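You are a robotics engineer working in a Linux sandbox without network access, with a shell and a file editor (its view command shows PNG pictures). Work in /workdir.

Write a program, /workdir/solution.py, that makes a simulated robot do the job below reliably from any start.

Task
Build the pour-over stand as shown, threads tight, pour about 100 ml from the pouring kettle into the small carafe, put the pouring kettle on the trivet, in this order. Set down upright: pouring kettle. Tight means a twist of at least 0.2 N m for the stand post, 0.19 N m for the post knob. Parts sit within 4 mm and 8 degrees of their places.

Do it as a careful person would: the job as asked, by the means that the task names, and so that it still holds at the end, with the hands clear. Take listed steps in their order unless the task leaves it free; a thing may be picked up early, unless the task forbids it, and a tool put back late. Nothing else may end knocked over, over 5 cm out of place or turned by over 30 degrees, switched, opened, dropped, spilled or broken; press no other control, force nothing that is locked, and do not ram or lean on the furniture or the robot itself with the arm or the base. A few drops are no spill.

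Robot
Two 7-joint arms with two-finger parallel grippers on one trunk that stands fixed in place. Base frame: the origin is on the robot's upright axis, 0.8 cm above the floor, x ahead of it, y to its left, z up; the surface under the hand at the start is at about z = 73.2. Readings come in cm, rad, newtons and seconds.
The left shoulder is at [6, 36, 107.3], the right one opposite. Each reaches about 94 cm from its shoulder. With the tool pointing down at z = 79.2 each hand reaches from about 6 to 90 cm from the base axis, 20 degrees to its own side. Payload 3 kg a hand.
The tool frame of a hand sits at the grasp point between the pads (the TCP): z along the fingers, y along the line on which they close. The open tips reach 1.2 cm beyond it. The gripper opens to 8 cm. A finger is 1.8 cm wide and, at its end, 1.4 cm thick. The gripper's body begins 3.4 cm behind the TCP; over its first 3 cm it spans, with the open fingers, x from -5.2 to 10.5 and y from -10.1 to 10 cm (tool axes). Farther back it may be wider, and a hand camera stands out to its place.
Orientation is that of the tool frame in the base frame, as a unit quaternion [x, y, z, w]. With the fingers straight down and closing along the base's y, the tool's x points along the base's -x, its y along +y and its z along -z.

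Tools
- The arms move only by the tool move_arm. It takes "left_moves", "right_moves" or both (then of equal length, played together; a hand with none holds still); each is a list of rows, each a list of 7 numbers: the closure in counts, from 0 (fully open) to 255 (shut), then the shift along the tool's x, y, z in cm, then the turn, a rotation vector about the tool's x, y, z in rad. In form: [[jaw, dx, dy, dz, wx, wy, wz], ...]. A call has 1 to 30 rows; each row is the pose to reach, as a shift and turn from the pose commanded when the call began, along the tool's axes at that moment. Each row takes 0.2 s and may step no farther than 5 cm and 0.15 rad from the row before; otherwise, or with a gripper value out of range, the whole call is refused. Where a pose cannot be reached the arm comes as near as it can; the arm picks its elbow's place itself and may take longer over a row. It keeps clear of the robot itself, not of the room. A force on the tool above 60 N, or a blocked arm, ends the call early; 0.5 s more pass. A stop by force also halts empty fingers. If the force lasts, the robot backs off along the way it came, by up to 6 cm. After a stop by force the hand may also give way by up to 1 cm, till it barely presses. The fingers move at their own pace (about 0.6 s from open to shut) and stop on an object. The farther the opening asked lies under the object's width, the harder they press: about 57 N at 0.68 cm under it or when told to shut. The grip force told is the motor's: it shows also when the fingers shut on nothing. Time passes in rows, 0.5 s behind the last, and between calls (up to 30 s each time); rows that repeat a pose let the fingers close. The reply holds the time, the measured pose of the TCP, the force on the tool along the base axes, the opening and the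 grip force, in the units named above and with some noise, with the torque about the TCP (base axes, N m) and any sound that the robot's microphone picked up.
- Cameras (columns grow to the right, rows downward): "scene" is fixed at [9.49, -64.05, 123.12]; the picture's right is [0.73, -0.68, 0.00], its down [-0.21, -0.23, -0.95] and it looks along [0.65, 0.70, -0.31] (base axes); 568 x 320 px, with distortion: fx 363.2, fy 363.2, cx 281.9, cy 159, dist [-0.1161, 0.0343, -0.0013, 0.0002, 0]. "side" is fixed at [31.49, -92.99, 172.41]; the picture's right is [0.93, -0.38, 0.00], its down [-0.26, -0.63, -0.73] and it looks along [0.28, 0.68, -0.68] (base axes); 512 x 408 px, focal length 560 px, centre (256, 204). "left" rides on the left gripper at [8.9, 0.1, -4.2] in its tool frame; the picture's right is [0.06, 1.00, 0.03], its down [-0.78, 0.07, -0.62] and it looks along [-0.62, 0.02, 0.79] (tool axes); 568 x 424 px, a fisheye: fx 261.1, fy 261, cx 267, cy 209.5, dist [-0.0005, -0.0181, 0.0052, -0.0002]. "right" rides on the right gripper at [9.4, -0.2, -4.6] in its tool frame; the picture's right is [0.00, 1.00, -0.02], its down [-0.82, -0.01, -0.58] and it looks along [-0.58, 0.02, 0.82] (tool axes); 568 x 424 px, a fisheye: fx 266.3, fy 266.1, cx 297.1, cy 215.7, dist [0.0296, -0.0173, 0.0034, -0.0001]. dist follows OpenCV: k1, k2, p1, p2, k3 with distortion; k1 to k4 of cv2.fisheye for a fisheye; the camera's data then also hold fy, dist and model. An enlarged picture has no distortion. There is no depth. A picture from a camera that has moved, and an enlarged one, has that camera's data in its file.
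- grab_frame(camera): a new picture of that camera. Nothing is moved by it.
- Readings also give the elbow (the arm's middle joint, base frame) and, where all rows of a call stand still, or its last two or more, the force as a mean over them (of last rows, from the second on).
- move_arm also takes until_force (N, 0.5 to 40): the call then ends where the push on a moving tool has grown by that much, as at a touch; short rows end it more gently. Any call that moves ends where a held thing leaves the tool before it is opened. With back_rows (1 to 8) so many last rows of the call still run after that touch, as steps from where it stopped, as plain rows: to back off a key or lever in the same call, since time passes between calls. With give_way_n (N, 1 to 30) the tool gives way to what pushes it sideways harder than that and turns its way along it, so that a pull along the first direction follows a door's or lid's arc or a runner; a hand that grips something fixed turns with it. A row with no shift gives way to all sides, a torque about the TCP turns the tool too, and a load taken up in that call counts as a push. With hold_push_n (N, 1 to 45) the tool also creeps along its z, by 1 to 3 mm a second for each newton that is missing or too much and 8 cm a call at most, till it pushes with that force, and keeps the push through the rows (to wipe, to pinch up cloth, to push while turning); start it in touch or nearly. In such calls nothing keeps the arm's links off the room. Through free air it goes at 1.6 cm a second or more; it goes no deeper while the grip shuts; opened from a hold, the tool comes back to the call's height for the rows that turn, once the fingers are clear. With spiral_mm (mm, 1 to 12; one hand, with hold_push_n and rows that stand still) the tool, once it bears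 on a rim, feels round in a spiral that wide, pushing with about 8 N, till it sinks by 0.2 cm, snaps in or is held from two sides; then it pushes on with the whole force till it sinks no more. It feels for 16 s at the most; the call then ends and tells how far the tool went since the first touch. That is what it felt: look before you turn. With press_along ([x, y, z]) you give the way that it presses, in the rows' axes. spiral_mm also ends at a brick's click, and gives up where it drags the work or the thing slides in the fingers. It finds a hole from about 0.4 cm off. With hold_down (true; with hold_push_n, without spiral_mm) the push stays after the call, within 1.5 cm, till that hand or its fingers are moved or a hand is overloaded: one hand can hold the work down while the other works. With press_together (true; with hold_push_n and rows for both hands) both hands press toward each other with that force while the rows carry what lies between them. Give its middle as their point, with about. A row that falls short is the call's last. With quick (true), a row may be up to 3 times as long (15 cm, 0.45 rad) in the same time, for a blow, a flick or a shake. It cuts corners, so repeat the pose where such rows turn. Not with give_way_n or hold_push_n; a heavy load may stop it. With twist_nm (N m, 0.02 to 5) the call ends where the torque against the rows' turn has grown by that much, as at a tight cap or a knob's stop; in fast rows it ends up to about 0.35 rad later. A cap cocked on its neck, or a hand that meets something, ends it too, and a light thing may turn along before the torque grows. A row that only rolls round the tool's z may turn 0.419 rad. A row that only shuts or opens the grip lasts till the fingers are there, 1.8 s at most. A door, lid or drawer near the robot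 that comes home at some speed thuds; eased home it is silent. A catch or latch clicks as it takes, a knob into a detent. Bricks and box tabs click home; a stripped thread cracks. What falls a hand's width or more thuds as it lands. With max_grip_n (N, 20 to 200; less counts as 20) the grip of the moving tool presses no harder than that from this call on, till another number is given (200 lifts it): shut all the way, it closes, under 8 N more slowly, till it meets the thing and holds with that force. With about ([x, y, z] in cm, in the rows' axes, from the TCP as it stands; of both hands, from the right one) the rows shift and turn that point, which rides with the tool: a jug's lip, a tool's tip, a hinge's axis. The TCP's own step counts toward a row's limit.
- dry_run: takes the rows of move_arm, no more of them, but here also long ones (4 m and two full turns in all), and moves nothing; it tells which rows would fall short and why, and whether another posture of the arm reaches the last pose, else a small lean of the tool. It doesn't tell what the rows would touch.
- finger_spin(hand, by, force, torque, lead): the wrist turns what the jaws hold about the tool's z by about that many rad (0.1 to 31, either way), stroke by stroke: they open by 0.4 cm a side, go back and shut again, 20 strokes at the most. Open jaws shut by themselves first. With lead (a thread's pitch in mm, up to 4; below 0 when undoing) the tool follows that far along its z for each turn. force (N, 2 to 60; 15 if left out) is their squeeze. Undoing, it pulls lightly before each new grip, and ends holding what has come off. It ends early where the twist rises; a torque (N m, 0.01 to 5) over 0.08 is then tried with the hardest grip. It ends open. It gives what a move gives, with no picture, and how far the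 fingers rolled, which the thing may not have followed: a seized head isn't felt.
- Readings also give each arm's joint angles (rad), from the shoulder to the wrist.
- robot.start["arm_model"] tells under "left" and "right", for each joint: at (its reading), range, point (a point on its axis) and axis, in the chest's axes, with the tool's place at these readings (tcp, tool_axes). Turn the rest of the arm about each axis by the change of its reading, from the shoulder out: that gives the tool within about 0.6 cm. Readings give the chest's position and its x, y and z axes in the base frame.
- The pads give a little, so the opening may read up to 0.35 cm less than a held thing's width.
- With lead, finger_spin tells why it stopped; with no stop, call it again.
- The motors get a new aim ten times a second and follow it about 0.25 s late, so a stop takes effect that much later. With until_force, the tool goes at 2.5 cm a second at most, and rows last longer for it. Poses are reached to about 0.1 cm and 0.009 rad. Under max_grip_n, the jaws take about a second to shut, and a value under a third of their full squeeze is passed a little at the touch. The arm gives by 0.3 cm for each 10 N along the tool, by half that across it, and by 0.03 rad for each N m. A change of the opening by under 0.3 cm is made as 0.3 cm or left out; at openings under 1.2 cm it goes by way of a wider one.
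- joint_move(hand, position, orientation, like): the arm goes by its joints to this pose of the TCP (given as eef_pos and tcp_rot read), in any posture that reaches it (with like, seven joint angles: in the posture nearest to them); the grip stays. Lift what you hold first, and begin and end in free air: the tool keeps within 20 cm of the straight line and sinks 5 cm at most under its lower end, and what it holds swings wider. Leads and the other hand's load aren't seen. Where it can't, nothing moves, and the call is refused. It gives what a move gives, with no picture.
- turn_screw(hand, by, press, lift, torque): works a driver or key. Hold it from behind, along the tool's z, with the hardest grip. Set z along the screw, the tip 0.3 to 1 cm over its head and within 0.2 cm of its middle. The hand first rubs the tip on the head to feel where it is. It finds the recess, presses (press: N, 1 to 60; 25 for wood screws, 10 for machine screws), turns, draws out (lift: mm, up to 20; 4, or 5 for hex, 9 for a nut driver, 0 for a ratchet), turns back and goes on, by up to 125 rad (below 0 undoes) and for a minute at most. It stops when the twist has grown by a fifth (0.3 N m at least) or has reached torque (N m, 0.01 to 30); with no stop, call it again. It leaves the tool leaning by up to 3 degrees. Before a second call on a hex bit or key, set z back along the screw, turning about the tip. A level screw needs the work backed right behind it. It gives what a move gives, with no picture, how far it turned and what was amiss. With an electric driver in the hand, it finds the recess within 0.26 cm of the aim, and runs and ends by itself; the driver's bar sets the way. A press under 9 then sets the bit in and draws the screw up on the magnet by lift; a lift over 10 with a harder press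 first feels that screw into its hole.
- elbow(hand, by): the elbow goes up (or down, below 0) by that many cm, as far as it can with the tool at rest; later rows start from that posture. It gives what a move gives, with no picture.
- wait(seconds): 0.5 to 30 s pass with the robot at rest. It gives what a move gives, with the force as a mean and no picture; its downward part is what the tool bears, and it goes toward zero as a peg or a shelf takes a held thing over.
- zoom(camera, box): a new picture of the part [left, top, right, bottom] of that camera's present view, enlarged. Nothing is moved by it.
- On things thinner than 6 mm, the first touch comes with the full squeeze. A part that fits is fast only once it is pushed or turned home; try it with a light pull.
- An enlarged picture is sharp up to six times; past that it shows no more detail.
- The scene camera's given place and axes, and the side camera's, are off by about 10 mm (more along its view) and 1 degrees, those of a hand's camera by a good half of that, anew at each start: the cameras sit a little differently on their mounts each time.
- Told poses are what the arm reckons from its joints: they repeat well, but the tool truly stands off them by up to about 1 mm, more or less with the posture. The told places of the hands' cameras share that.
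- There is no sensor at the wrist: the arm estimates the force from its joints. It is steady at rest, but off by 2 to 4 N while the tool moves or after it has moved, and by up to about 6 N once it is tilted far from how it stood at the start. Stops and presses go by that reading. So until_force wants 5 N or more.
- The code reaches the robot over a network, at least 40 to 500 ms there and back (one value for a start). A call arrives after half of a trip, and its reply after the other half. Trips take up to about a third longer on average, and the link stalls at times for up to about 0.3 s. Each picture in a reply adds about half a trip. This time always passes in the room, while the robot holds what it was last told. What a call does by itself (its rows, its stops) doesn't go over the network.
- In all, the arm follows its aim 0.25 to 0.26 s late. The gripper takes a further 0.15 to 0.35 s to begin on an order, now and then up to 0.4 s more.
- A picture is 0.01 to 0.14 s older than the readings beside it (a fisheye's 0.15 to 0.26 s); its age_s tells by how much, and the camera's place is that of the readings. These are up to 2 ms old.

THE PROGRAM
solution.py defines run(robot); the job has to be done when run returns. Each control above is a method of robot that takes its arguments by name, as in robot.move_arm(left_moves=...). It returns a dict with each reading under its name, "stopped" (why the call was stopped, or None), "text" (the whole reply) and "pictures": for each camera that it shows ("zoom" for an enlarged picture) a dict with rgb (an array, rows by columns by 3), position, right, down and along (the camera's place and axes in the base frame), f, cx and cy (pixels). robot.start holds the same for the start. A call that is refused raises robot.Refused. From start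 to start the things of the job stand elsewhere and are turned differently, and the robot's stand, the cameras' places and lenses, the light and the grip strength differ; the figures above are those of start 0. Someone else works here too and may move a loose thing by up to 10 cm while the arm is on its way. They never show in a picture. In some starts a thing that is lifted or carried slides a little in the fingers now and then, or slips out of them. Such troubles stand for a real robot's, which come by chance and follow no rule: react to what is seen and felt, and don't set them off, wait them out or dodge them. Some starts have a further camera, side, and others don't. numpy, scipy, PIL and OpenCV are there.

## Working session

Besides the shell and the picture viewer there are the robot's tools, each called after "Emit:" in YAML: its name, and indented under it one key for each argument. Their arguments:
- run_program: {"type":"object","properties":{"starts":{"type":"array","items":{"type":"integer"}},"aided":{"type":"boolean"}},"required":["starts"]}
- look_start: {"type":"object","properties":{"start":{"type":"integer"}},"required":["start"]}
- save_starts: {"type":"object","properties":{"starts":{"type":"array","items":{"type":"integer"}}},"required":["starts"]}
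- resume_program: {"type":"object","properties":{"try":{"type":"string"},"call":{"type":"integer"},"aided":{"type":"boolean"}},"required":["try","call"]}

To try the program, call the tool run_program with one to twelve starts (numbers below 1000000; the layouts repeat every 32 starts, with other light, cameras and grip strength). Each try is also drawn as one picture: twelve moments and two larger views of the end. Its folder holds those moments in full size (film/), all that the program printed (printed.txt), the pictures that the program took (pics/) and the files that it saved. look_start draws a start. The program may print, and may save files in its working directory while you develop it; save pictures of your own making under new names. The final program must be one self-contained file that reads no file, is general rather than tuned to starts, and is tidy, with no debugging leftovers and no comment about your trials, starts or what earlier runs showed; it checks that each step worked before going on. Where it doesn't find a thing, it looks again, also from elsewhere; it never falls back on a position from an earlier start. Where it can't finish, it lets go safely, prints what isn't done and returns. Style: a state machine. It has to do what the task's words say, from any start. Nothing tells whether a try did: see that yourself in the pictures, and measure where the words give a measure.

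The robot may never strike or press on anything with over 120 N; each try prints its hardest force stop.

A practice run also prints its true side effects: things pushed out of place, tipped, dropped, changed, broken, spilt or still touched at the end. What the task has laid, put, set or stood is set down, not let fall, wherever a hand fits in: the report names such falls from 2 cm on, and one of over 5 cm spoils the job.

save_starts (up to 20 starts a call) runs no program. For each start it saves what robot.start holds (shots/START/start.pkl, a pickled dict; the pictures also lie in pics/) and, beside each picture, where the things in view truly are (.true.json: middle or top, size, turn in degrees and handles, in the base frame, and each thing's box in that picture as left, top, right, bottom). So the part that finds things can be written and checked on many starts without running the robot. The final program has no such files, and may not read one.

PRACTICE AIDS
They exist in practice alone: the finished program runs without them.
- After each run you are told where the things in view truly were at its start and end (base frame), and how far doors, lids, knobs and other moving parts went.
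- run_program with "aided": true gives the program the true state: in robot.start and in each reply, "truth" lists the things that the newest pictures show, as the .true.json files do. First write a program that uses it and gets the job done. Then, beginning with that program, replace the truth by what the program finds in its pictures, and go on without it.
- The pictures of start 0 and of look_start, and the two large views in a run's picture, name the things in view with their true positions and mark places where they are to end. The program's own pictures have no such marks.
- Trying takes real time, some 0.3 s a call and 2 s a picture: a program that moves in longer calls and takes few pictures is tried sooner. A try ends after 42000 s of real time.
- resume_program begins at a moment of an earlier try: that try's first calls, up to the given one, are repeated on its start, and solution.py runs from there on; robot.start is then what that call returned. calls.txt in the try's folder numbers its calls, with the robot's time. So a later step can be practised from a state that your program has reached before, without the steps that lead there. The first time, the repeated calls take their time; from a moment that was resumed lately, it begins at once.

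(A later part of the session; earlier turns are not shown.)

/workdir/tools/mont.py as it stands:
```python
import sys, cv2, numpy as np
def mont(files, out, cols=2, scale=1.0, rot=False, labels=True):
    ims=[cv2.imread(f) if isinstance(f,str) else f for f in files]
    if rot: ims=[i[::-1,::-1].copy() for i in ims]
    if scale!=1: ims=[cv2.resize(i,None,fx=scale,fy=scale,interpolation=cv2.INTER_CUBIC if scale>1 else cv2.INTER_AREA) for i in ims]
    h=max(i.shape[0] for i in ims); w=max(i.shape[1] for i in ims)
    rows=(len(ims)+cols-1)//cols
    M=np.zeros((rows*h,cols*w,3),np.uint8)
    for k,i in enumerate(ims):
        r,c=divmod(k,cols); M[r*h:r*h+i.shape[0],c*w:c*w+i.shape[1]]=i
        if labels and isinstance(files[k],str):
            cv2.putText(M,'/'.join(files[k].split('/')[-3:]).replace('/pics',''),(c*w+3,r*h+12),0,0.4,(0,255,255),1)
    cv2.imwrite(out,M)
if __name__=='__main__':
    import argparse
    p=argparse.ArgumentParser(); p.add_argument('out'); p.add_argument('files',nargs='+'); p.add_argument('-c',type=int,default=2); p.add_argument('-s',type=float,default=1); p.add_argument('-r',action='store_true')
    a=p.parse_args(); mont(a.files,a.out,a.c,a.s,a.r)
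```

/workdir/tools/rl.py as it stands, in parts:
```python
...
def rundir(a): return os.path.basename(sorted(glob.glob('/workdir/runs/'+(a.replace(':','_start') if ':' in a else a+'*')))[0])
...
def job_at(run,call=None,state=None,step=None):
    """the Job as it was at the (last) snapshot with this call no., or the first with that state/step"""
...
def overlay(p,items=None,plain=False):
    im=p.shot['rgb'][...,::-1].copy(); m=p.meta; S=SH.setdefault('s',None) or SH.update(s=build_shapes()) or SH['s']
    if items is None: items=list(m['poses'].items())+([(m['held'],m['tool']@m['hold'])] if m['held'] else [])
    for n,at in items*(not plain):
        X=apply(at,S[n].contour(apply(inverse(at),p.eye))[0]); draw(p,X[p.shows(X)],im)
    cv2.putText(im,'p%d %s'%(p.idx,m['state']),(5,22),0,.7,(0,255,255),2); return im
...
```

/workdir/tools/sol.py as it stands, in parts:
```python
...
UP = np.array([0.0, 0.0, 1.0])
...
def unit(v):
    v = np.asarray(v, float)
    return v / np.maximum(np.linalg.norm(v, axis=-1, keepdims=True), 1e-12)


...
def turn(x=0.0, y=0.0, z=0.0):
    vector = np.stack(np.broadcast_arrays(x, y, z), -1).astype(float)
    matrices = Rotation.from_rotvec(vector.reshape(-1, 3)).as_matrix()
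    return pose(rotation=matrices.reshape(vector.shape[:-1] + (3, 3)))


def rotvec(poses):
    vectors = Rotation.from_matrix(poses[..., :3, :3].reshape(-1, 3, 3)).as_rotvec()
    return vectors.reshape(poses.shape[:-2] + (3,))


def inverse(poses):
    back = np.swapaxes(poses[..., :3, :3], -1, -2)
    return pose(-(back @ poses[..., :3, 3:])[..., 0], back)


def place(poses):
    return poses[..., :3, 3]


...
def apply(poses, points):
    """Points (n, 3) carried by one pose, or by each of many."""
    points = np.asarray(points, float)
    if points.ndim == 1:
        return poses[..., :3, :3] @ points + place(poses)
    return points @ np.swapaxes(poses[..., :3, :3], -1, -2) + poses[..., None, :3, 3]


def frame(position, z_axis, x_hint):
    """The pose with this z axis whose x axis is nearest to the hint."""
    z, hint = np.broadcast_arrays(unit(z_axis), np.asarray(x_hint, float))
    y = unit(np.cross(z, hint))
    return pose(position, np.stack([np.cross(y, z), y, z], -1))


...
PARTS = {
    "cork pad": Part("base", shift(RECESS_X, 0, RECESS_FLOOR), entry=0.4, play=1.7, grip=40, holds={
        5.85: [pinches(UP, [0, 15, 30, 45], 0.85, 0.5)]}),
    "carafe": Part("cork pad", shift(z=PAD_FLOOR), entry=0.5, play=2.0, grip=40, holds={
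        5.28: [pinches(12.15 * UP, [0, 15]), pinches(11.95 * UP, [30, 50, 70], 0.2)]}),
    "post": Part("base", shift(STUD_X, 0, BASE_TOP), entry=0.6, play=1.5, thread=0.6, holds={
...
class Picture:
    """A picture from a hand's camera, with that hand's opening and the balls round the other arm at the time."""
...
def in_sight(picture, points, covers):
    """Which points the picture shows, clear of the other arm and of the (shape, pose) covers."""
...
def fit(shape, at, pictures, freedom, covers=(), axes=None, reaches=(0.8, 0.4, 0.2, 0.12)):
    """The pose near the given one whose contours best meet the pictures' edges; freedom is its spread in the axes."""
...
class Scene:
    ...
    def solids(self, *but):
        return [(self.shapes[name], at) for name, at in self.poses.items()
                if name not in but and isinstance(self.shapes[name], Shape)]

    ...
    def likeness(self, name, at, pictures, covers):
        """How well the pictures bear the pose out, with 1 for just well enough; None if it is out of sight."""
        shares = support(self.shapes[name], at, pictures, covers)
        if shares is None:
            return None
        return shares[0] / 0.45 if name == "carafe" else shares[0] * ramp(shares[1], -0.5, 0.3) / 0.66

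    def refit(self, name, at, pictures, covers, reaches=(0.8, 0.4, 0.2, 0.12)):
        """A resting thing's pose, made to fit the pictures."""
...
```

View /workdir/tmp/a.png

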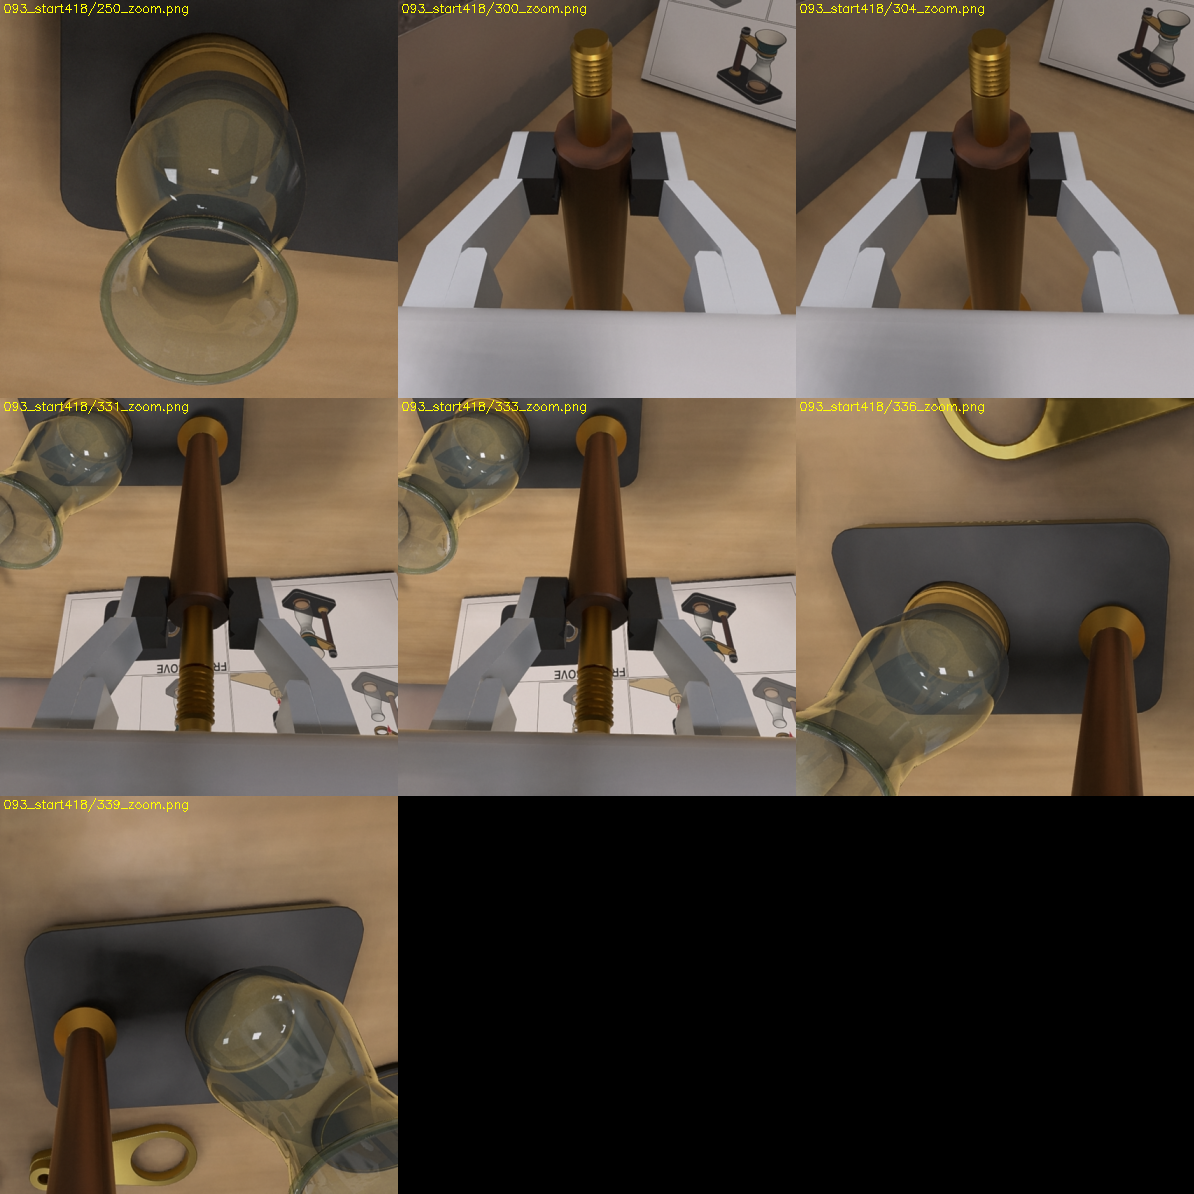

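```bash
cd /workdir; grep -n "carafe" runs/094_start418/log.txt | cut -c1-170; cat src/d_vision.py
```

```text
13:    search p15 carafe merit=[1.86 0.99 0.98]
33:    measure p27 carafe by=[ 0.04 -0.02  0.  ] like=1.75 err=[-0.06 -0.   -0.08]
34:    measure p28 carafe by=[ 0.03  0.   -0.  ] like=1.74 err=[-0.03 -0.   -0.08]
36:    hold p29 carafe by=[0.02 0.   0.  ] rot=[ 0.06 -0.15  0.  ] like=1.78 err=[ 0.01 -0.04 -0.05]
39:    hold p30 carafe by=[ 0. -0.  0.] rot=[-0.03 -0.12  0.01] like=1.93 err=[ 0.02 -0.   -0.11]
40:    hold p33 carafe by=[ 0.01  0.   -0.01] rot=[-0.01  0.    0.01] like=1.92 err=[-0.01  0.05 -0.05]
68:PLAN ['carafe'] left  call 117 t 212.1 cpu 43 cost 0.9
69:PICK ['carafe'] right  call 117 t 212.1 cpu 46 cost 1.6
70:    measure p49 carafe by=[-0.05  0.15 -0.  ] like=1.78 err=[-0.05  0.07 -0.08]
71:    measure p50 carafe by=[-0.01 -0.    0.  ] like=1.85 err=[-0.06  0.06 -0.08]
72:LIFT ['carafe'] right  call 130 t 238.3 cpu 47 cost 1.6
73:    hold p51 carafe by=[ 0.   -0.    0.02] rot=[ 0.02 -0.15 -0.  ] like=1.84 err=[ 0.01  0.08 -0.08]
74:CARRY ['carafe'] right  call 132 t 240.9 cpu 47 cost 1.6
75:AIM ['carafe'] right  call 135 t 245.7 cpu 47 cost 0.8
76:    hold p52 carafe by=[ 0.01 -0.    0.  ] rot=[ 0.05 -0.01  0.01] like=1.79 err=[-0.05  0.07 -0.07]
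79:    hold p56 carafe by=[ 0.01  0.   -0.01] rot=[ 0.   -0.03  0.  ] like=1.8 err=[-0.07  0.11 -0.07]
81:    hold p57 carafe by=[ 0.  0. -0.] rot=[ 0.    0.02 -0.  ] like=1.8 err=[0.   0.06 0.01]
83:SEAT ['carafe'] right  call 143 t 252.3 cpu 48 cost 0.8
85:RELEASE ['carafe'] right  call 144 t 256.7 cpu 48 cost 0.8
86:CHECK ['carafe'] right  call 146 t 261.3 cpu 48 cost 0.8
88:    check p58 carafe off=[0.06 0.08 0.12] rot=[ 0.17  0.13 -0.  ] like=1.92 err=[-0.03  0.16 -0.06]
89:All done; the carafe holds about 0 ml.
from c_things import *


# ---------------------------------------------------------------- pictures

OPPONENT = np.array([[1 / 3, 1 / 3, 1 / 3], [1, -1, 0], [0.5, 0.5, -1]], np.float32)


def camera_pose(shot):
    return frame(shot["position"], shot["along"], shot["right"])


def through_lens(shot, points):
    """Pixels of points given in the camera's frame."""
    flat = points[..., :2] / np.maximum(points[..., 2:], 1e-3)
    if shot.get("model") == "fisheye":
        radius = norm(points[..., :2]) + 1e-9
        angle = np.arctan2(radius, points[..., 2])
        flat = points[..., :2] * (angle * np.polyval([*shot["dist"][::-1], 1], angle ** 2) / radius)[..., None]
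    return flat * [shot["f"], shot.get("fy", shot["f"])] + [shot["cx"], shot["cy"]]


def read(image, pixels):
    flat = np.resize(pixels.astype(np.float32), (pixels.size // 2048 + 1, 1024, 2))
    values = cv2.remap(image, np.clip(flat, -9, 9000), None, cv2.INTER_LINEAR, borderMode=cv2.BORDER_REPLICATE)
    return values.reshape(-1, image.shape[2])[:pixels.size // 2].reshape(pixels.shape[:-1] + image.shape[2:])


def ramp(value, zero, one):
    return np.clip((value - zero) / (one - zero), 0, 1)


class Camera:
    """A hand's camera: where it is said to sit on the tool, and where it does sit."""

    def __init__(self, shot, tool):
        self.shot = shot
        self.told = self.mount = inverse(tool) @ camera_pose(shot)

    def box(self, tool, points):
        """The square part of the view that holds the points, or None if they are out of view."""
        pixels = through_lens(self.shot, apply(inverse(tool @ self.mount), points))
        size = self.shot["rgb"].shape[1::-1]
        low, high = np.clip(pixels.min(0), 0, size), np.clip(pixels.max(0), 0, size)
        return [int(v) for v in (*low, *high)] if min(high - low) > 8 else None


class Picture:
    """A picture from a hand's camera, with that hand's opening and the balls round the other arm at the time."""

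    def __init__(self, shot, camera, gap, other_arm):
        self.shot, self.camera, self.gap, self.other_arm, self.made = shot, camera, gap, other_arm, {}
        self.tool, self.table_colour = camera_pose(shot) @ inverse(camera.told), None

    @property
    def eye(self):
        return place(self.tool @ self.camera.mount)

    def project(self, points):
        return through_lens(self.shot, apply(inverse(self.tool @ self.camera.mount), points))

    def pixel(self, points):
        """The size of a pixel at these points."""
        local = apply(inverse(self.tool @ self.camera.mount), points)
        far = norm(local) if self.shot.get("model") else np.maximum(local[..., 2], 0.6 * norm(local))
        return np.median(far) / self.shot["f"]

    def holds(self, points):
        pixels = self.project(points)
        return np.all((pixels > 2) & (pixels < np.array(self.shot["rgb"].shape[1::-1]) - 3), -1)

    def shows(self, points):
        """Which points lie in the picture and not behind the hand's own body or fingers."""
        eye = place(self.camera.mount)
        ray = apply(inverse(self.tool), points) - eye
        seen = self.holds(points) & (unit(ray) @ self.camera.mount[:3, 2] > 0.52)
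        for x in (1.05, 0, -1.05):
            share = (x - eye[0]) / np.minimum(ray[..., 0], -1e-6)
            out, z = abs(eye[1] + ray[..., 1] * share) - self.gap / 2, eye[2] + ray[..., 2] * share
            finger = (out > ramp(z, -0.8, -1.0) - 0.12) & (out < 1.4 + 1.1 * ramp(z, -0.4, -2.1))
            seen &= (share > 1) | (z > 1.3) | ((z > -3.0) & ~finger)
        return seen

    def colours(self, blur):
        """Lightness, redness and yellowness on a log scale, blurred by about that many pixels."""
        key = "colours", round(2 * np.log2(max(blur, 0.7)))
        if key not in self.made:
            logs = np.log(self.shot["rgb"].astype(np.float32) + 20) @ OPPONENT.T
            self.made[key] = cv2.GaussianBlur(logs, (0, 0), 2 ** (key[1] / 2))
        return self.made[key]

    def edge_field(self, width):
        """The way that edges run, as a vector of the doubled angle, spread over about that many pixels."""
        key = "edges", round(2 * np.log2(max(width, 1)))
        if key not in self.made:
            width = 2 ** (key[1] / 2)
            dy, dx = np.gradient(self.colours(width / 4), axis=(0, 1))
            tensor = np.stack([(dx * dx - dy * dy).sum(-1), (2 * dx * dy).sum(-1), (dx * dx + dy * dy).sum(-1)], -1)
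            tensor = cv2.GaussianBlur(tensor / np.sqrt(tensor[..., 2:] + 1e-6), (0, 0), width / 1.6)
            self.made[key] = tensor[..., :2] / (tensor[..., 2:] + 0.04 / width)
        return self.made[key]

    def edginess(self, points, tangents, slack):
        """From -1 to 1, how much the picture has edges along the tangents within the slack (cm) of the points."""
        pixels = self.project(points)
        run = unit(self.project(points + 0.1 * tangents) - pixels)
        field = read(self.edge_field(slack / self.pixel(points)), pixels)
        return field[..., 0] * (run[..., 1] ** 2 - run[..., 0] ** 2) - 2 * field[..., 1] * run[..., 0] * run[..., 1]

    def match(self, points, tangents, reach):
        """For contour points: the way across, how far that way the best edge lies, and how clear it is."""
        across = unit(np.cross(points - self.eye, tangents))
        along = unit(np.cross(across, points - self.eye))
        pixel = self.pixel(points)
        reach = max(reach, 2.5 * pixel)
        step = reach / 7
        offsets = np.arange(-9, 10) * step
        blur = max(0.7, 0.5 * step / pixel)
        lanes = np.array([-2, 0, 2])[:, None, None, None]
        strips = points + along * lanes * blur * pixel + across * offsets[:, None, None]
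        colours = read(self.colours(blur), self.project(strips))
        jump = norm(np.gradient(colours.mean(0), axis=0)) * 2.5 * blur * pixel / step
        drift = norm(colours[2] - colours[0]) * 0.6
        clarity = jump ** 2 / (jump ** 2 + 6 * drift ** 2 + 0.035 ** 2)
        peak = (jump[1:-1] > jump[:-2]) & (jump[1:-1] >= jump[2:])
        merit = (clarity * np.sqrt(jump) * np.exp(-(offsets[:, None] / reach) ** 2))[1:-1] * peak
        best, each = merit.argmax(0) + 1, np.arange(len(points))
        before, top, after = (jump[best + k, each] for k in (-1, 0, 1))
        offset = offsets[best] + step * np.clip(0.5 * (after - before) / (2 * top - before - after + 1e-9), -0.5, 0.5)
        return across, offset, clarity[best, each] * peak.any(0)

    def gauge(self, spots):
        """Notes how the table looks, from spots of which a good part are bare. Tones are judged against that."""
        colours = read(self.colours(1), self.project(spots[self.shows(spots)]))
        if len(colours) < 20:
            colours = self.colours(1).reshape(-1, 3)
        self.table_colour = np.median(colours[colours[:, 2] >= np.median(colours[:, 2])], 0)

    def tones(self, points):
        """From 0 to 1, how much the colour at each point is of each tone."""
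        light, red, yellow = np.moveaxis(read(self.colours(0.12 / self.pixel(points)), self.project(points)), -1, 0)
        table = self.table_colour
        light, pale = light - table[0], ramp(yellow / table[2], 0.8, 0.55)
        return np.stack([0 * light, ramp(light, 0.0, -0.25) * pale, ramp(light, -0.25, 0.1) * pale,
                         ramp(light, -0.05, -0.3) * ramp(red - 0.55 * table[1], 0.01, 0.11)
                         * ramp(yellow / table[2], 0.25, 0.45),
                         ramp(light, -0.7, -0.4) * (1 - pale), ramp(red, 0.02, -0.1),
                         ramp(yellow / table[2], 0.97, 0.85) * ramp(light, -0.6, -0.35) * ramp(light, 0.35, 0.2)], -1)


# ---------------------------------------------------------------- fitting shapes to pictures

def in_sight(picture, points, covers):
    """Which points the picture shows, clear of the other arm and of the (shape, pose) covers."""
    (middles,), radii = picture.other_arm
    rays = (points - picture.eye)[:, None]
    nearest = np.clip(np.sum(rays * (middles - picture.eye), -1) / norm(rays) ** 2, 0, 1)
    seen = picture.shows(points) & np.all(norm(picture.eye + rays * nearest[..., None] - middles) > radii, 1)
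    for shape, at in covers:
        back = inverse(at)
        seen[seen] = ~shape.hides(apply(back, points[seen] + 0.7 * unit(picture.eye - points[seen])),
                                  apply(back, picture.eye))
    return seen


def sight_edges(picture, shape, at, reach, covers):
    """The shape's contour points in sight, with the way across, the offset and clarity of their edges, and weights."""
    points, tangents, weight = shape.contour(apply(inverse(at), picture.eye))
    points, tangents = apply(at, points), tangents @ at[:3, :3].T
    weight = weight * norm(np.cross(unit(points - picture.eye), tangents))
    seen = in_sight(picture, points, covers)
    if seen.sum() < 8:
        return None
    return points[seen], *picture.match(points[seen], tangents[seen], reach), weight[seen]


def levers(points, across, axes):
    """How a small shift and turn in the given frame moves the points across their edges."""
    points, across = apply(inverse(axes), points), across @ axes[:3, :3]
    return np.concatenate([across, np.cross(points, across)], -1)


def nudge(change):
    return pose(change[:3]) @ turn(*change[3:])


def robust_solve(rows, spread_of, so_far):
    """The change that best explains the (levers, offsets, weights, tolerance) rows, within the given spreads."""
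    lever, offset, weight, tolerance = (np.concatenate(v) for v in zip(*rows))
    stiffness, change = 1 / np.maximum(spread_of, 1e-5) ** 2, np.zeros(len(so_far))
    for widen in (2, 1.5, 1, 1, 1):
        trust = weight / (1 + ((offset - lever @ change) / (widen * tolerance)) ** 2) ** 2
        change = np.linalg.solve(lever.T @ (lever * trust[:, None]) + np.diag(stiffness),
                                 lever.T @ (trust * offset) - stiffness * so_far)
    return change


def fit(shape, at, pictures, freedom, covers=(), axes=None, reaches=(0.8, 0.4, 0.2, 0.12)):
    """The pose near the given one whose contours best meet the pictures' edges; freedom is its spread in the axes."""
    axes, moved = pose(apply(at, shape.middle)) if axes is None else axes, np.zeros(6)
    relative = inverse(axes) @ at
    for reach in reaches:
        rows = []
        for picture in pictures:
            if edges := sight_edges(picture, shape, axes @ relative, reach, covers):
                points, across, offset, clarity, weight = edges
                pixel = picture.pixel(points)
                rows.append((levers(points, across, axes), offset, weight * clarity / (0.1 + pixel) ** 2,
                             np.full(len(points), max(0.5 * reach, pixel))))
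        if rows:
            change = robust_solve(rows, np.array(freedom), moved)
            axes, moved = axes @ nudge(change), moved + change
    return axes @ relative


def likeliest(shape, poses, offsets, pictures, count):
    """Of the poses, each shifted by the best of the offsets, those whose contours meet the most edges."""
    scores = np.zeros((len(poses), len(offsets)))
    for score, at in zip(scores, poses):
        for picture in pictures:
            points, tangents, weight = shape.contour(apply(inverse(at), picture.eye))
            points, tangents = apply(at, points), tangents @ at[:3, :3].T
            seen = np.flatnonzero(picture.shows(points))[::len(points) // 200 + 1]
            if len(seen) > 8:
                edginess = picture.edginess(points[seen] + offsets[:, None], tangents[seen], 0.3)
                score += edginess @ weight[seen] / weight[seen].sum()
    best = np.argsort(-scores.max(1))[:count]
    return pose(offsets[scores[best].argmax(1)]) @ poses[best]


def support(shape, at, pictures, covers=()):
    """The shares of the shape's contours and of its tones that the pictures bear out, or None if it is out of sight."""
    met, whole, toned = 0, 0, []
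    for picture in pictures:
        if edges := sight_edges(picture, shape, at, 0.2, covers):
            points, _, offset, clarity, weight = edges
            met += weight @ (ramp(clarity, 0.15, 0.65) * ramp(abs(offset) - picture.pixel(points), 0.14, 0.04))
            whole += weight.sum()
        if edges and picture.table_colour is not None:
            points, tones = shape.patches(apply(inverse(at), picture.eye))
            points = apply(at, points)
            seen = in_sight(picture, points, covers)
            if seen.any():
                toned.extend(picture.tones(points[seen])[np.arange(seen.sum()), tones[seen]])
    return (met / whole, np.mean(toned or 1)) if whole else None


def calibrate(finger_pictures, shape=None, at=None, pictures=()):
    """Sets the cameras' mounts by the look of their own fingers and of one thing, and gives that thing's pose."""
    cameras = list(dict.fromkeys(picture.camera for picture in finger_pictures))
    spreads = np.concatenate([[1, 1, 1, 0.02, 0.02, 0.02] * len(cameras), [3, 3, 3, 0, 0, 0.2]])

    def row(picture, points, across, offset, weight, tolerance, of_thing=0):
        lever, first = np.zeros((len(points), len(spreads))), 6 * cameras.index(picture.camera)
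        lever[:, first:first + 6], lever[:, -6:] = -levers(points, across, picture.tool), of_thing
        return lever, offset, weight, np.full(len(points), tolerance)

    for reach in (0.2, 0.15, 0.1, 0.07, 0.07):
        rows = []
        for picture in finger_pictures:
            points, tangents, _ = finger_wire(picture.gap).edges
            points, tangents = apply(picture.tool, points), tangents @ picture.tool[:3, :3].T
            across, offset, clarity = picture.match(points, tangents, reach)
            rows.append(row(picture, points, across, offset, clarity * picture.holds(points) / 0.03 ** 2, 0.5 * reach))
        for picture in pictures:
            if edges := sight_edges(picture, shape, at, 4 * reach, ()):
                points, across, offset, clarity, weight = edges
                rows.append(row(picture, points, across, offset, weight * clarity / 0.3 ** 2, 2 * reach,
                                levers(points, across, at)))
        change = robust_solve(rows, spreads, 0 * spreads).reshape(-1, 6)
        for camera, its_change in zip(cameras, change):
            camera.mount = nudge(its_change) @ camera.mount
        at = at if shape is None else at @ nudge(change[-1])
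    for picture in (*finger_pictures, *pictures):
        picture.made.clear()
    return at


def rough_mount(finger_pictures):
    """Shifts a camera's mount till its fingers lie about where its pictures show them."""
    shifts = np.mgrid[-1.5:1.6:0.25, -1.2:1.3:0.12, -1.5:1.6:0.12].reshape(3, -1).T
    score = 0
    for picture in finger_pictures:
        points, tangents, _ = (v[::3] for v in finger_wire(picture.gap).edges)
        held = picture.holds(apply(picture.tool, points))
        score += picture.edginess(apply(picture.tool, points[held] - shifts[:, None]),
                                  tangents[held] @ picture.tool[:3, :3].T, 0.14).sum(1)
    camera = finger_pictures[0].camera
    camera.mount = pose(shifts[np.argmax(score)]) @ camera.mount


class Sweep:
    """Looks for shapes all over a part of the table, by maps of edges and tones at each height."""

    def __init__(self, pictures, low, high, floor, step=0.4, slack=0.5):
        self.pictures, self.step, self.slack, self.levels = pictures, step, slack, {}
        self.grid = np.moveaxis(np.mgrid[low[0]:high[0]:step, low[1]:high[1]:step, floor:floor + 1:2][..., 0], 0, -1)

    def level(self, height):
        if height not in self.levels:
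            points, total, count = self.grid + UP * height, np.zeros(self.grid.shape[:2] + (9,)), 0.3
            for picture in self.pictures:
                seen = picture.shows(points)
                if seen.any():
                    ways = [picture.edginess(points[seen], heading(k * np.pi / 4), self.slack) for k in range(4)]
                    total[seen] += np.c_[(ways[0] - ways[2]) / 2, (ways[1] - ways[3]) / 2, picture.tones(points[seen])]
                    count += seen[..., None]
            self.levels[height] = np.moveaxis(total / count, -1, 0).astype(np.float32)
        return self.levels[height]

    def _gather(self, points, channels, weights):
        total = np.zeros(self.grid.shape[:2], np.float32)
        for point, channel, weight in zip(points, channels, weights):
            i, j = np.round(point[:2] / self.step).astype(int)
            layer = self.level(round(point[2]))[channel]
            source = layer[max(i, 0):i if i < 0 else None, max(j, 0):j if j < 0 else None]
            total[max(-i, 0):-i if i > 0 else None, max(-j, 0):-j if j > 0 else None] += np.float32(weight) * source
        return total

    def find(self, shape, rest, yaws, count):
        """The likeliest poses of a shape that lies as in the rest pose, turned by one of the yaws."""
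        above = apply(inverse(rest), UP * 300)
        points, tangents, weight = shape.contour(above)
        some = np.searchsorted(np.cumsum(weight), (np.arange(70) + 0.5) / 70 * weight.sum())
        spots, tones = shape.patches(above)
        few = slice(None, None, len(spots) // 30 + 1)
        scores = []
        for at in turn(z=yaws) @ rest:
            run = tangents[some] @ at[:3, :3].T
            score = self._gather(np.tile(apply(at, points[some]), (2, 1)), np.repeat([0, 1], 70),
                                 np.r_[run[:, 0] ** 2 - run[:, 1] ** 2, 2 * run[:, 0] * run[:, 1]] / 70)
            if len(spots):
                score *= 0.3 + self._gather(apply(at, spots[few]), tones[few] + 2, np.ones(30)) / len(spots[few])
            scores.append(score)
        scores = np.array(scores)
        best = np.argpartition(-scores, 2000, None)[:2000]
        found = []
        for k, i, j in zip(*np.unravel_index(best[np.argsort(-scores.flat[best])], scores.shape)):
            if len(found) < count and all(norm(self.grid[i, j] - p) > 2 or abs(wrap(yaws[k] - y)) > 0.6
                                          for p, y in found):
                found.append((self.grid[i, j], yaws[k]))
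        return [pose(p) @ turn(z=y) @ rest for p, y in found]


def water_levels(now, empty):
    """Compares two (picture, carafe's pose). Tells whether the floor has turned blue with water, and gives volumes (ml)
    with how well the far edge of a calm surface shows at each as the topmost change."""
    heights = np.arange(0.35, 8, 0.04)
    radii = np.interp(heights, *np.transpose(CARAFE_INSIDE[-2::-1])[::-1])

    def edges_and_floor(picture, carafe):
        away = place(carafe) - picture.eye
        ways = heading(np.arctan2(away[1], away[0]) + np.linspace(-1, 1, 31))
        arcs = place(carafe) + UP * heights[:, None, None] + ways * radii[:, None, None]
        disc = place(carafe) + UP * heights[0] + np.r_[ways, -ways] * np.linspace(0.5, 1.7, 4)[:, None, None]
        colours = picture.colours(0.04 / picture.pixel(arcs))
        under, over, floor = (read(colours, picture.project(points))
                              for points in (arcs - 0.11 * UP, arcs + 0.11 * UP, disc))
        return under - over, np.median(floor, (0, 1)) - np.median(over[heights > 5], (0, 1))

    (edges, floor), (old_edges, old_floor) = edges_and_floor(*now), edges_and_floor(*empty)
    light, red, yellow = np.moveaxis(edges - old_edges, -1, 0)
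    change = 0.6 * abs(light) - red - yellow - 0.3 * ndimage.maximum_filter1d(norm(old_edges), 5, 0)
    merit = ndimage.gaussian_filter1d((0.7 * ramp(change, 0.02, 0.09) + 0.3 * ramp(change, 0.02, 0.4)).mean(1), 1.5)
    higher = np.r_[np.maximum.accumulate(merit[::-1])[::-1][10:], np.zeros(10)]
    return sum((old_floor - floor)[1:]) > 0.065, np.cumsum(np.pi * radii ** 2 * 0.04), merit - higher
```

```bash
cd /workdir && sed -n 140,286p src/f_scene.py; cat runs/093_start418/pics/250_zoom.json
```

```text
    def refit(self, name, at, pictures, covers, reaches=(0.8, 0.4, 0.2, 0.12)):
        """A resting thing's pose, made to fit the pictures."""
        lying = abs(at[2, 2]) < 0.9
        turns = lying or name in ("base", "kettle") or (name == "brass arm" and name not in self.built)
        axes = frame(apply(at, self.shapes[name].middle), UP, at[:3, 2 if lying else 0])
        on_thread = name in ("post", "knob") and name not in self.built and at[2, 3] > self.table + 1
        freedom = (2, 2, 0.3 * (lying or on_thread), 0, 0.05 * lying, 0.2 * turns)
        at = fit(self.shapes[name], at, pictures, freedom, covers, axes, reaches)
        if lying and name == "post":  # neither end can lie in the table
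            foot, top = np.maximum(apply(at, [0 * UP, POST_SHOULDER * UP]), [-np.inf, -np.inf, self.table + 0.95])
            return frame(foot, top - foot, at[:3, 0])
        return at

    def refit_held(self, name, hold, picture, far=False):
        """The likeness of a thing between the fingers, and how it sits there after a small or a far slide or turn."""
        shape, tool = self.shapes[name], picture.tool
        if far:
            pivot, swing = np.meshgrid(np.arange(-1.2, 1.2, 0.07),
                                       [0] if PARTS[name].round else np.linspace(-0.4, 0.4, 11))
            holds = turn(y=pivot.ravel()) @ turn(*np.outer(hold[:3, 2], swing)) @ hold
            slides = np.mgrid[-2:2:0.3, 0:1, -2:2:0.3].reshape(3, -1).T @ tool[:3, :3].T
            starts = likeliest(shape, tool @ holds, slides, [picture], 8)
        else:
            starts = [*shift(z=[0, -0.35, -0.7, -1.1, 0.4]) @ tool @ hold,
                      *tool @ turn(y=[-0.25, -0.1, 0.1, 0.25]) @ hold, *tool @ shift(x=[-0.5, 0.5]) @ hold]
        poses = [fit(shape, start, [picture], (0.1, 0.03, 0.2, 0.01, 0.04, 0.03), (), tool, (0.3, 0.15, 0.08))
                 for start in starts]
        merit = [(self.likeness(name, at, [picture], ()) or 0) * (1 - 0.03 * min(np.sqrt(k), 3))
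                 for k, at in enumerate(poses)]
        seen = inverse(tool) @ poses[np.argmax(merit)]
        if name == "carafe" and unit(place(picture.camera.mount)) @ hold[:3, 2] > 0.9:
            seen = seen @ shift(z=(inverse(seen) @ hold)[2, 3])  # seen from its end, glass doesn't show its distance
        return max(merit), seen

    def moved(self, pictures, covers=()):
        """The loose things that should be in plain sight in the pictures, but are not where they were seen."""
        names = []
        for name in (name for name in LOOSE if name in self.poses and name not in self.built):
            hull, hiding = apply(self.poses[name], self.shapes[name].hull), [*self.solids(name), *covers]
            showing = [picture for picture in pictures if in_sight(picture, hull, hiding).mean() > 0.7]
            at = self.refit(name, self.poses[name], showing, hiding, (0.5, 0.25))
            likeness = self.likeness(name, at, showing, hiding)
            if (likeness or 2) < 1.1: dev("around", name=name, like=likeness)  # DEV
            if likeness is not None and likeness < 0.8:
                names.append(name)
        return names

    def on_table(self, name, sweep, covers):
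        """Poses in which the swept pictures may show the thing resting on the table."""
        shape, pictures, turns = self.shapes[name], sweep.pictures, np.arange(60) * np.pi / 30
        starts = sweep.find(shape, np.eye(4), turns if name in ("base", "kettle", "brass arm") else np.zeros(1), 6)
        if name in LYING:
            lying = [self.refit(name, at, pictures, covers) for at in sweep.find(shape, LYING[name], turns, 8)]
            lying.sort(key=lambda at: self.likeness(name, at, pictures, covers) or 0)
            offsets = np.mgrid[-0.7:0.8:0.7, -0.9:1:0.3, -4:4.1:0.5].reshape(3, -1).T
            for at in lying[-2:]:
                turned = at @ pose(shape.middle) @ turn(x=np.linspace(-0.15, 0.15, 9)) @ pose(-shape.middle)
                starts += [at, *likeliest(shape, turned, offsets @ at[:3, :3].T, pictures, 3)]
        return [self.refit(name, at, pictures, covers) for at in starts]

    def propped(self, name, sweep, covers, but):
        """Poses in which the swept pictures may show the thing lying wholly or partly on another, flat one."""
        shape, found = self.shapes[name], []
        for rest, height in product([np.eye(4)] + [LYING.get(name)] * (name in LYING), (TRIVET_TOP, BASE_TOP)):
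            turns = 1 if PARTS[name].round and rest[2, 2] > 0.9 else 48
            for start in sweep.find(shape, shift(z=height) @ rest, np.arange(turns) * np.pi / 24, 3):
                middle = pose(apply(start, shape.middle))
                leaning = middle @ turn(*np.mgrid[-0.3:0.31:0.15, -0.3:0.31:0.15].reshape(2, -1)) @ inverse(middle)
                offsets = np.mgrid[-0.6:0.7:0.3, -0.6:0.7:0.3, -0.6:0.7:0.3].reshape(3, -1).T
                found += [fit(shape, at, sweep.pictures, (1, 1, 1, 0.1, 0.1, 0.1), covers, reaches=(0.4, 0.2, 0.12))
                          for at in [start, *likeliest(shape, leaning @ start, offsets, sweep.pictures, 2)]]
        return [at for at in found if self.clearance(apply(at, shape.hull)[None], 0, but)[0] < 0.4
                and apply(at, shape.hull)[:, 2].min() > self.table - 0.3
                and not self.overlaps(name, shift(z=0.7) @ at, but)]

    def near_seat(self, name, pictures, covers):
        """Poses in which the pictures may show the thing at its seat, or stuck on the way there."""
        shape, part = self.shapes[name], PARTS[name]
        starts = [*shift(z=[0, part.thread + part.entry]) @ self.seat(name)]
        if name == "brass arm":
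            swing, droop = np.mgrid[-3.1:3.1:0.06, 0.04:0.3:0.1].reshape(2, -1)
            heights = np.outer(np.arange(0, 3, 0.4), UP)
            starts += [*likeliest(shape, starts[0] @ turn(z=swing) @ turn(y=droop), heights, pictures, 5)]
        return [fit(shape, at, pictures, (0.5, 0.5, 0.5, 0.1, 0.1, 0.2 * (not part.round)), covers) for at in starts]

    def search(self, names, pictures, middle, span, least=1.15):
        """Looks for the things within the span of a point and at their seats. Gives those that it doesn't find."""
        for picture in pictures:
            picture.gauge(apply(self.poses["room"], TABLE_SPOTS))
        sweep, missing = Sweep(pictures, middle - span, middle + span, self.table), list(names)
        for name in names:
            covers = self.solids(*(other for other in missing if other != "base" or name == "base"))
            found = [at for at in self.on_table(name, sweep, covers) if not self.overlaps(name, at, missing)]
            if name in PARTS and PARTS[name].parent in self.built:
                found += self.near_seat(name, pictures, covers)
            merit = [self.likeness(name, at, pictures, covers) or 0 for at in found]
            if name in PARTS and name in self.poses and max(merit, default=0) < 1.3:
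                for at in self.propped(name, sweep, covers, missing):
                    found.append(at)
                    merit.append((self.likeness(name, at, pictures, covers) or 0) - 0.08)
            dev("search", name=name, merit=sorted(merit)[:-4:-1])  # DEV
            if max(merit, default=0) >= least:
                self.move(name, found[np.argmax(merit)])
                missing.remove(name)
                hull = apply(self.poses[name], self.shapes[name].hull)
                self.clutter = self.clutter[norm(self.clutter[:, None, :2] - hull[:, :2]).min(1) > 1.5]
        return missing

    def roughly(self, name, poses, pictures, least):
        """The best fit from among the poses, to pictures that need not yet agree with each other."""
        shape, merit, reaches = self.shapes[name], [], (1.8, 0.9, 0.5, 0.3)
        poses = [fit(shape, at, pictures, (3, 3, 1, 0, 0, 0.15), reaches=reaches) for at in poses]
        for at in poses:
            seen = [picture.shows(apply(at, shape.hull)).mean() for picture in pictures]
            own = [fit(shape, at, [picture], (1, 1, 1, 0.01, 0.01, 0.01), reaches=reaches) for picture in pictures]
            likeness = [self.likeness(name, its, [picture], ()) or 0 for its, picture in zip(own, pictures)]
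            merit.append(np.dot(seen, likeness) / max(sum(seen), 1))
        dev("room", name=name, merit=merit)  # DEV
        if max(merit) < least:
            raise Trouble(f"the {name} was not found")
        return poses[np.argmax(merit)]

    def find_room(self, pictures, least):
        """Finds the table's corner anywhere ahead of the robot, the base on the table and the leaflet behind it."""

        def swept(name, area, yaws):
            for picture in pictures:
                picture.gauge(area)
            sweep = Sweep(pictures, area.min(0) - 15, area.max(0) + 15, ROUGH_TABLE, 0.8, 1.1)
            return sweep.find(self.shapes[name], np.eye(4), yaws, 8)

        room = self.roughly("room", swept("room", AHEAD, np.arange(-1.4, 1.4, 0.035)), pictures, least + 0.2)
        bases = swept("base", apply(room, TABLE_SPOTS), np.arange(48) * np.pi / 24)
        base = self.roughly("base", bases, pictures, least)
        behind, aside, yaw = np.mgrid[6:32, -20:21, -0.6:0.61:0.05].reshape(3, -1)
        tries = pose(place(base), room[:3, :3]) @ shift(behind, aside) @ turn(z=yaw)
        points, tangents, _ = (v[::3] for v in self.shapes["leaflet"].edges)
        points, tangents = apply(tries, points), apply(pose(rotation=tries[:, :3, :3]), tangents)
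        score = sum((picture.edginess(points, tangents, 1.1) * picture.shows(points)).sum(1) for picture in pictures)
        leaflet = self.roughly("leaflet", tries[np.argsort(-score)[:4]], pictures, least)
        self.poses = {"base": base, "room": room, "leaflet": leaflet}

    def refit_room(self, pictures):
        for name in ("room", "leaflet"):
            self.poses[name][2, 3] = self.poses["base"][2, 3]
            self.poses[name] = fit(self.shapes[name], self.poses[name], pictures, (1, 1, 0, 0, 0, 0.03),
                                   reaches=(2, 1, 0.5))
{"position": [57.49, -7.55, 106.99], "right": [-0.0097, 0.9966, -0.0821], "down": [0.7576, 0.061, 0.6499], "along": [0.6527, -0.0559, -0.7556], "f": 1163.7, "cx": 227.4, "cy": 513.2, "age_s": 0.231}
```

```bash
cd /workdir/tools && cat > off3.py <<'EOF'
"""pictures of a final run with the calibration of a dev run on the same start"""
from rl import *
import json
def loader(final,devrun,**k):
    job=job_at(devrun,**k)
    far=(np.full((1,1,3),999.),np.zeros(1))
    def load(n,side,gap):
        f=glob.glob(f'/workdir/runs/{rundir(final)}/pics/{n:03d}_*.png')[0]
        shot=json.load(open(f[:-3]+'json')); shot['rgb']=cv2.imread(f)[...,::-1].copy()
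        p=Picture(shot,job.hands[side].camera,gap,far); p.idx=n; p.meta=dict(state=''); return p
    return job,load
EOF
cat > k7.py <<'EOF'
from off3 import *
job,load=loader('093:418','094:418',state='CHECK',step='carafe'); sc=job.scene; S=sc.shapes
ims=[]
for n in (208,224,226,250):
  for side in (0,1):
    p=load(n,side,7.28)
    b=sc.refit('base',sc.poses['base'],[p],sc.solids('base'))
    lb=sc.likeness('base',b,[p],sc.solids('base'))
    print(n,side,'base by',place(b)-place(sc.poses['base']),'%.2f'%lb,'tool',place(p.tool)-place(sc.seat('carafe')),'sight %.2f'%in_sight(p,apply(b,S['base'].hull),sc.solids('base')).mean())
    seat=b@inverse(sc.poses['base'])@sc.seat('carafe')
    at=fit(S['carafe'],seat,[p],(1,1,.2,.1,.1,0),sc.solids('carafe'),seat)
    print('    check off',place(at)-place(seat),np.degrees(rotvec(at@inverse(seat))),'%.2f'%sc.likeness('carafe',at,[p],sc.solids('carafe')))
    if side==1: ims.append(overlay(p,[('carafe',at),('base',b),('cork pad',b@PARTS['cork pad'].seat)]))
mont(ims,'/workdir/tmp/a.png',2,1.0)
EOF
python k7.py
```

```text
208 0 base by [-0.06 -0.75 -0.  ] 1.01 tool [ 0.54  0.7  19.38] sight 0.42
    check off [ 0.44  0.07 -0.01] [-3.   -2.97 -0.  ] 1.22
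208 1 base by [-0.06  0.06  0.  ] 1.32 tool [-0.33  0.48 19.  ] sight 0.37
    check off [0.28 0.03 0.06] [-2.23 -1.76  0.03] 1.55
224 0 base by [-0.15  0.19  0.  ] 1.38 tool [-1.21  0.52 19.56] sight 0.41
    check off [0.12 0.17 0.06] [-2.02 -0.77  0.  ] 1.15
224 1 base by [-0.06  0.03  0.  ] 1.46 tool [-0.58  1.14 19.15] sight 0.35
    check off [0.22 0.06 0.14] [-1.69 -1.42 -0.  ] 1.57
226 0 base by [-0.1   0.22  0.  ] 1.22 tool [-0.9   0.41 16.06] sight 0.46
    check off [0.15 0.11 0.1 ] [-2.56 -0.73  0.01] 1.32
226 1 base by [-0.06  0.07  0.  ] 1.45 tool [-0.27  1.03 15.65] sight 0.39
    check off [0.25 0.04 0.16] [-1.96 -2.39  0.01] 1.67
250 0 base by [-0.37  0.1   0.  ] 1.33 tool [-5.15  0.46 27.33] sight 0.38
    check off [-0.1   0.32  0.02] [0.14 1.17 0.  ] 1.35
250 1 base by [-0.06  0.06  0.  ] 1.48 tool [-4.53  1.15 27.02] sight 0.35
    check off [0.09 0.09 0.08] [ 0.13 -0.24 -0.01] 1.50
```

View /workdir/tmp/a.png

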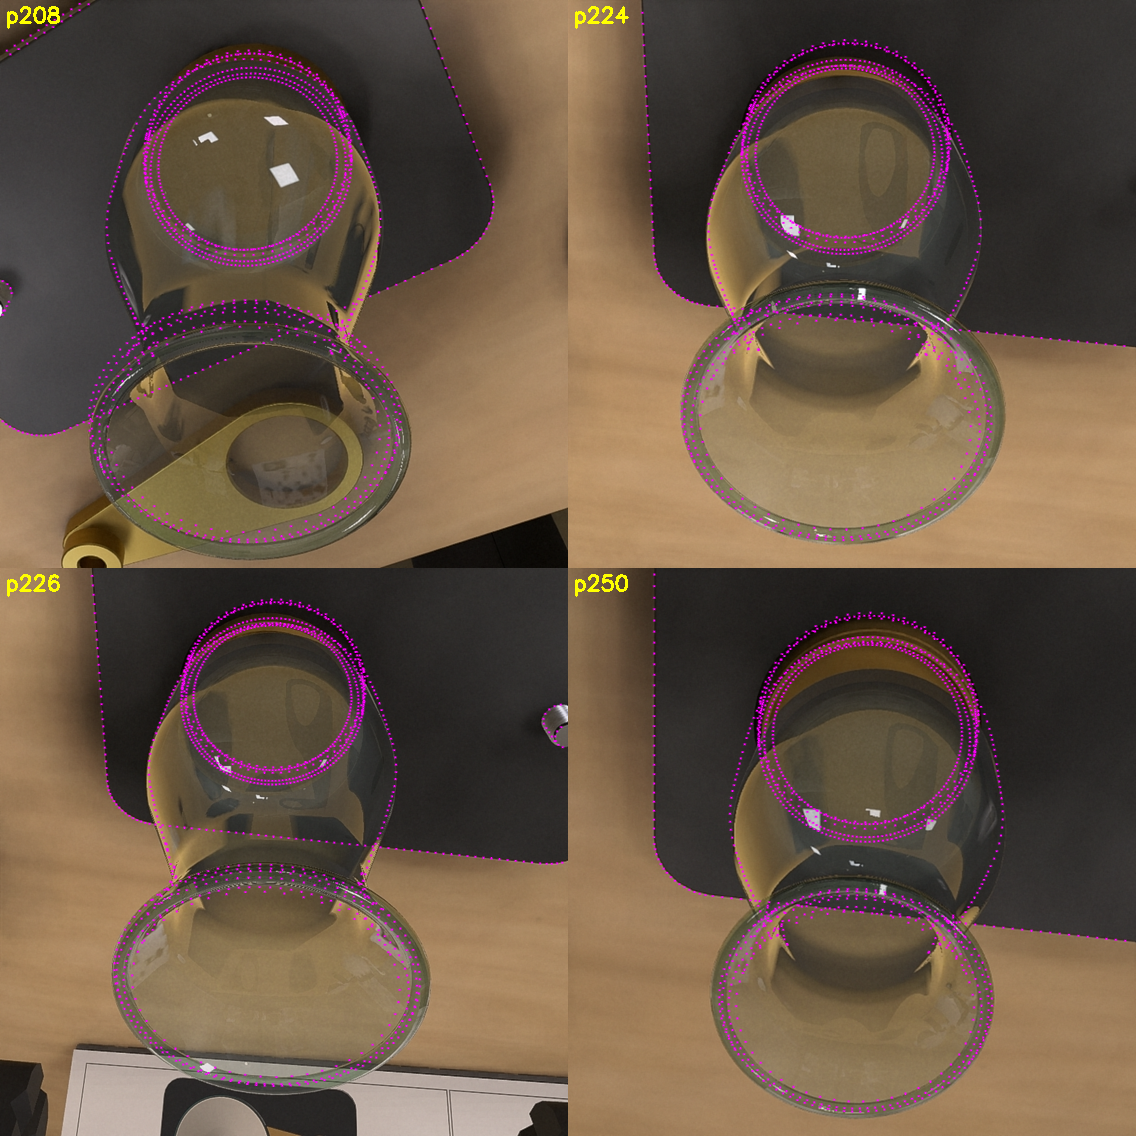

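```bash
cd /workdir/tools
cat > k8.py <<'EOF'
from off3 import *
job,load=loader('093:418','094:418',state='CHECK',step='carafe'); sc=job.scene; S=sc.shapes
ims=[]
for n in (191,195,201,203,231,234,239,241,243):
    p=load(n,1,5.28); T=p.tool
    res=[]
    for a in np.radians(np.arange(-8,8.1,1)):
        at=T@turn(y=a)@inverse(T)@frame(place(T)-12.15*UP,UP,T[:3,0])
        f=fit(S['carafe'],at,[p],(0.1,0.03,0.2,0.01,0.04,0.03),(),T,(0.3,0.15,0.08))
        res.append((np.degrees(np.arcsin(f[:3,2]@unit(T[:3,0]*[1,1,0]))),sc.likeness('carafe',f,[p],()),f))
    print(n,'tool tilt %.1f'%np.degrees(np.arcsin(T[2,0])),' '.join('%.1f:%.2f'%r[:2] for r in res))
    f=max(res,key=lambda r:r[1])[2]; print('    foot-seat',place(f)-place(sc.seat('carafe')))
    if n in (203,231,234,243): ims.append(overlay(p,[('carafe',f)]))
mont(ims,'/workdir/tmp/a.png',2,1.0)
EOF
python k8.py
```

```text
191 tool tilt -0.2 6.8:1.17 5.8:1.34 5.5:1.36 3.3:1.61 2.5:1.68 2.2:1.64 0.3:1.81 0.2:1.85 0.0:1.82 -0.1:1.82 -0.2:1.81 -0.2:1.79 -0.5:1.77 -4.6:1.20 -5.7:1.15 -6.9:1.15 -7.7:1.14
    foot-seat [-16.43  -2.8    1.59]
195 tool tilt -0.1 6.3:1.33 6.0:1.41 4.6:1.52 3.6:1.66 2.6:1.82 2.5:1.84 2.4:1.84 0.1:1.78 0.1:1.79 -0.0:1.79 -0.1:1.75 -0.3:1.75 -0.4:1.76 -3.3:1.27 -6.2:1.21 -7.3:1.31 -7.6:1.26
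    foot-seat [-0.51  0.36  3.67]
201 tool tilt -0.1 6.7:1.40 6.4:1.46 5.7:1.46 4.1:1.55 2.9:1.77 2.8:1.78 2.0:1.73 0.2:1.82 0.1:1.82 0.0:1.82 -0.1:1.78 -0.4:1.74 -4.1:1.32 -4.8:1.36 -5.2:1.27 -7.6:1.31 -7.8:1.30
    foot-seat [-0.1   0.04  1.82]
203 tool tilt 0.0 6.7:1.38 6.6:1.40 6.1:1.42 3.6:1.58 3.5:1.61 2.5:1.70 2.0:1.69 0.0:1.81 -0.1:1.82 -0.2:1.77 -1.9:1.51 -2.8:1.56 -3.2:1.58 -5.4:1.41 -5.9:1.38 -6.1:1.40 -7.4:1.35
    foot-seat [-0.02  0.03  0.52]
231 tool tilt -2.2 7.4:1.34 6.7:1.36 5.7:1.41 5.0:1.43 3.8:1.38 3.4:1.32 1.8:1.31 1.4:1.28 0.9:1.23 -1.5:1.23 -2.8:1.30 -3.2:1.27 -4.0:1.34 -4.7:1.31 -5.7:1.28 -6.4:1.31 -7.6:1.20
    foot-seat [0.91 0.68 4.06]
234 tool tilt -5.9 8.2:1.14 6.8:1.13 6.1:1.14 5.2:1.13 4.4:1.06 1.9:1.16 0.9:1.27 0.5:1.30 -0.2:1.33 -0.9:1.33 -1.4:1.28 -2.3:1.16 -3.6:1.06 -5.0:1.04 -6.3:1.06 -6.9:1.05 -7.9:1.02
    foot-seat [-0.14  0.07  3.78]
239 tool tilt -6.0 8.3:1.18 7.2:1.11 6.5:1.15 5.2:1.09 4.0:1.10 2.1:1.18 1.2:1.22 0.7:1.23 0.1:1.24 -0.6:1.24 -1.9:1.20 -3.0:1.21 -4.0:1.12 -4.3:1.09 -5.2:1.08 -7.0:0.96 -7.3:0.99
    foot-seat [-0.02  0.01  1.75]
241 tool tilt -6.0 8.3:1.18 7.4:1.15 6.5:1.17 5.3:1.12 4.2:1.07 1.8:1.17 1.1:1.18 0.6:1.26 0.2:1.26 -0.6:1.27 -2.0:1.23 -3.1:1.17 -3.7:1.13 -4.1:1.13 -5.9:0.98 -6.7:0.98 -7.0:0.94
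    foot-seat [-0.15 -0.    1.59]
243 tool tilt -5.8 7.8:1.30 7.1:1.27 6.5:1.28 5.2:1.22 4.6:1.22 3.6:1.13 0.9:1.30 0.5:1.31 -0.4:1.31 -1.4:1.28 -2.4:1.27 -2.9:1.25 -3.5:1.18 -4.5:1.18 -6.1:1.13 -6.3:1.12 -6.6:1.09
    foot-seat [ 0.07 -0.03  1.41]
```

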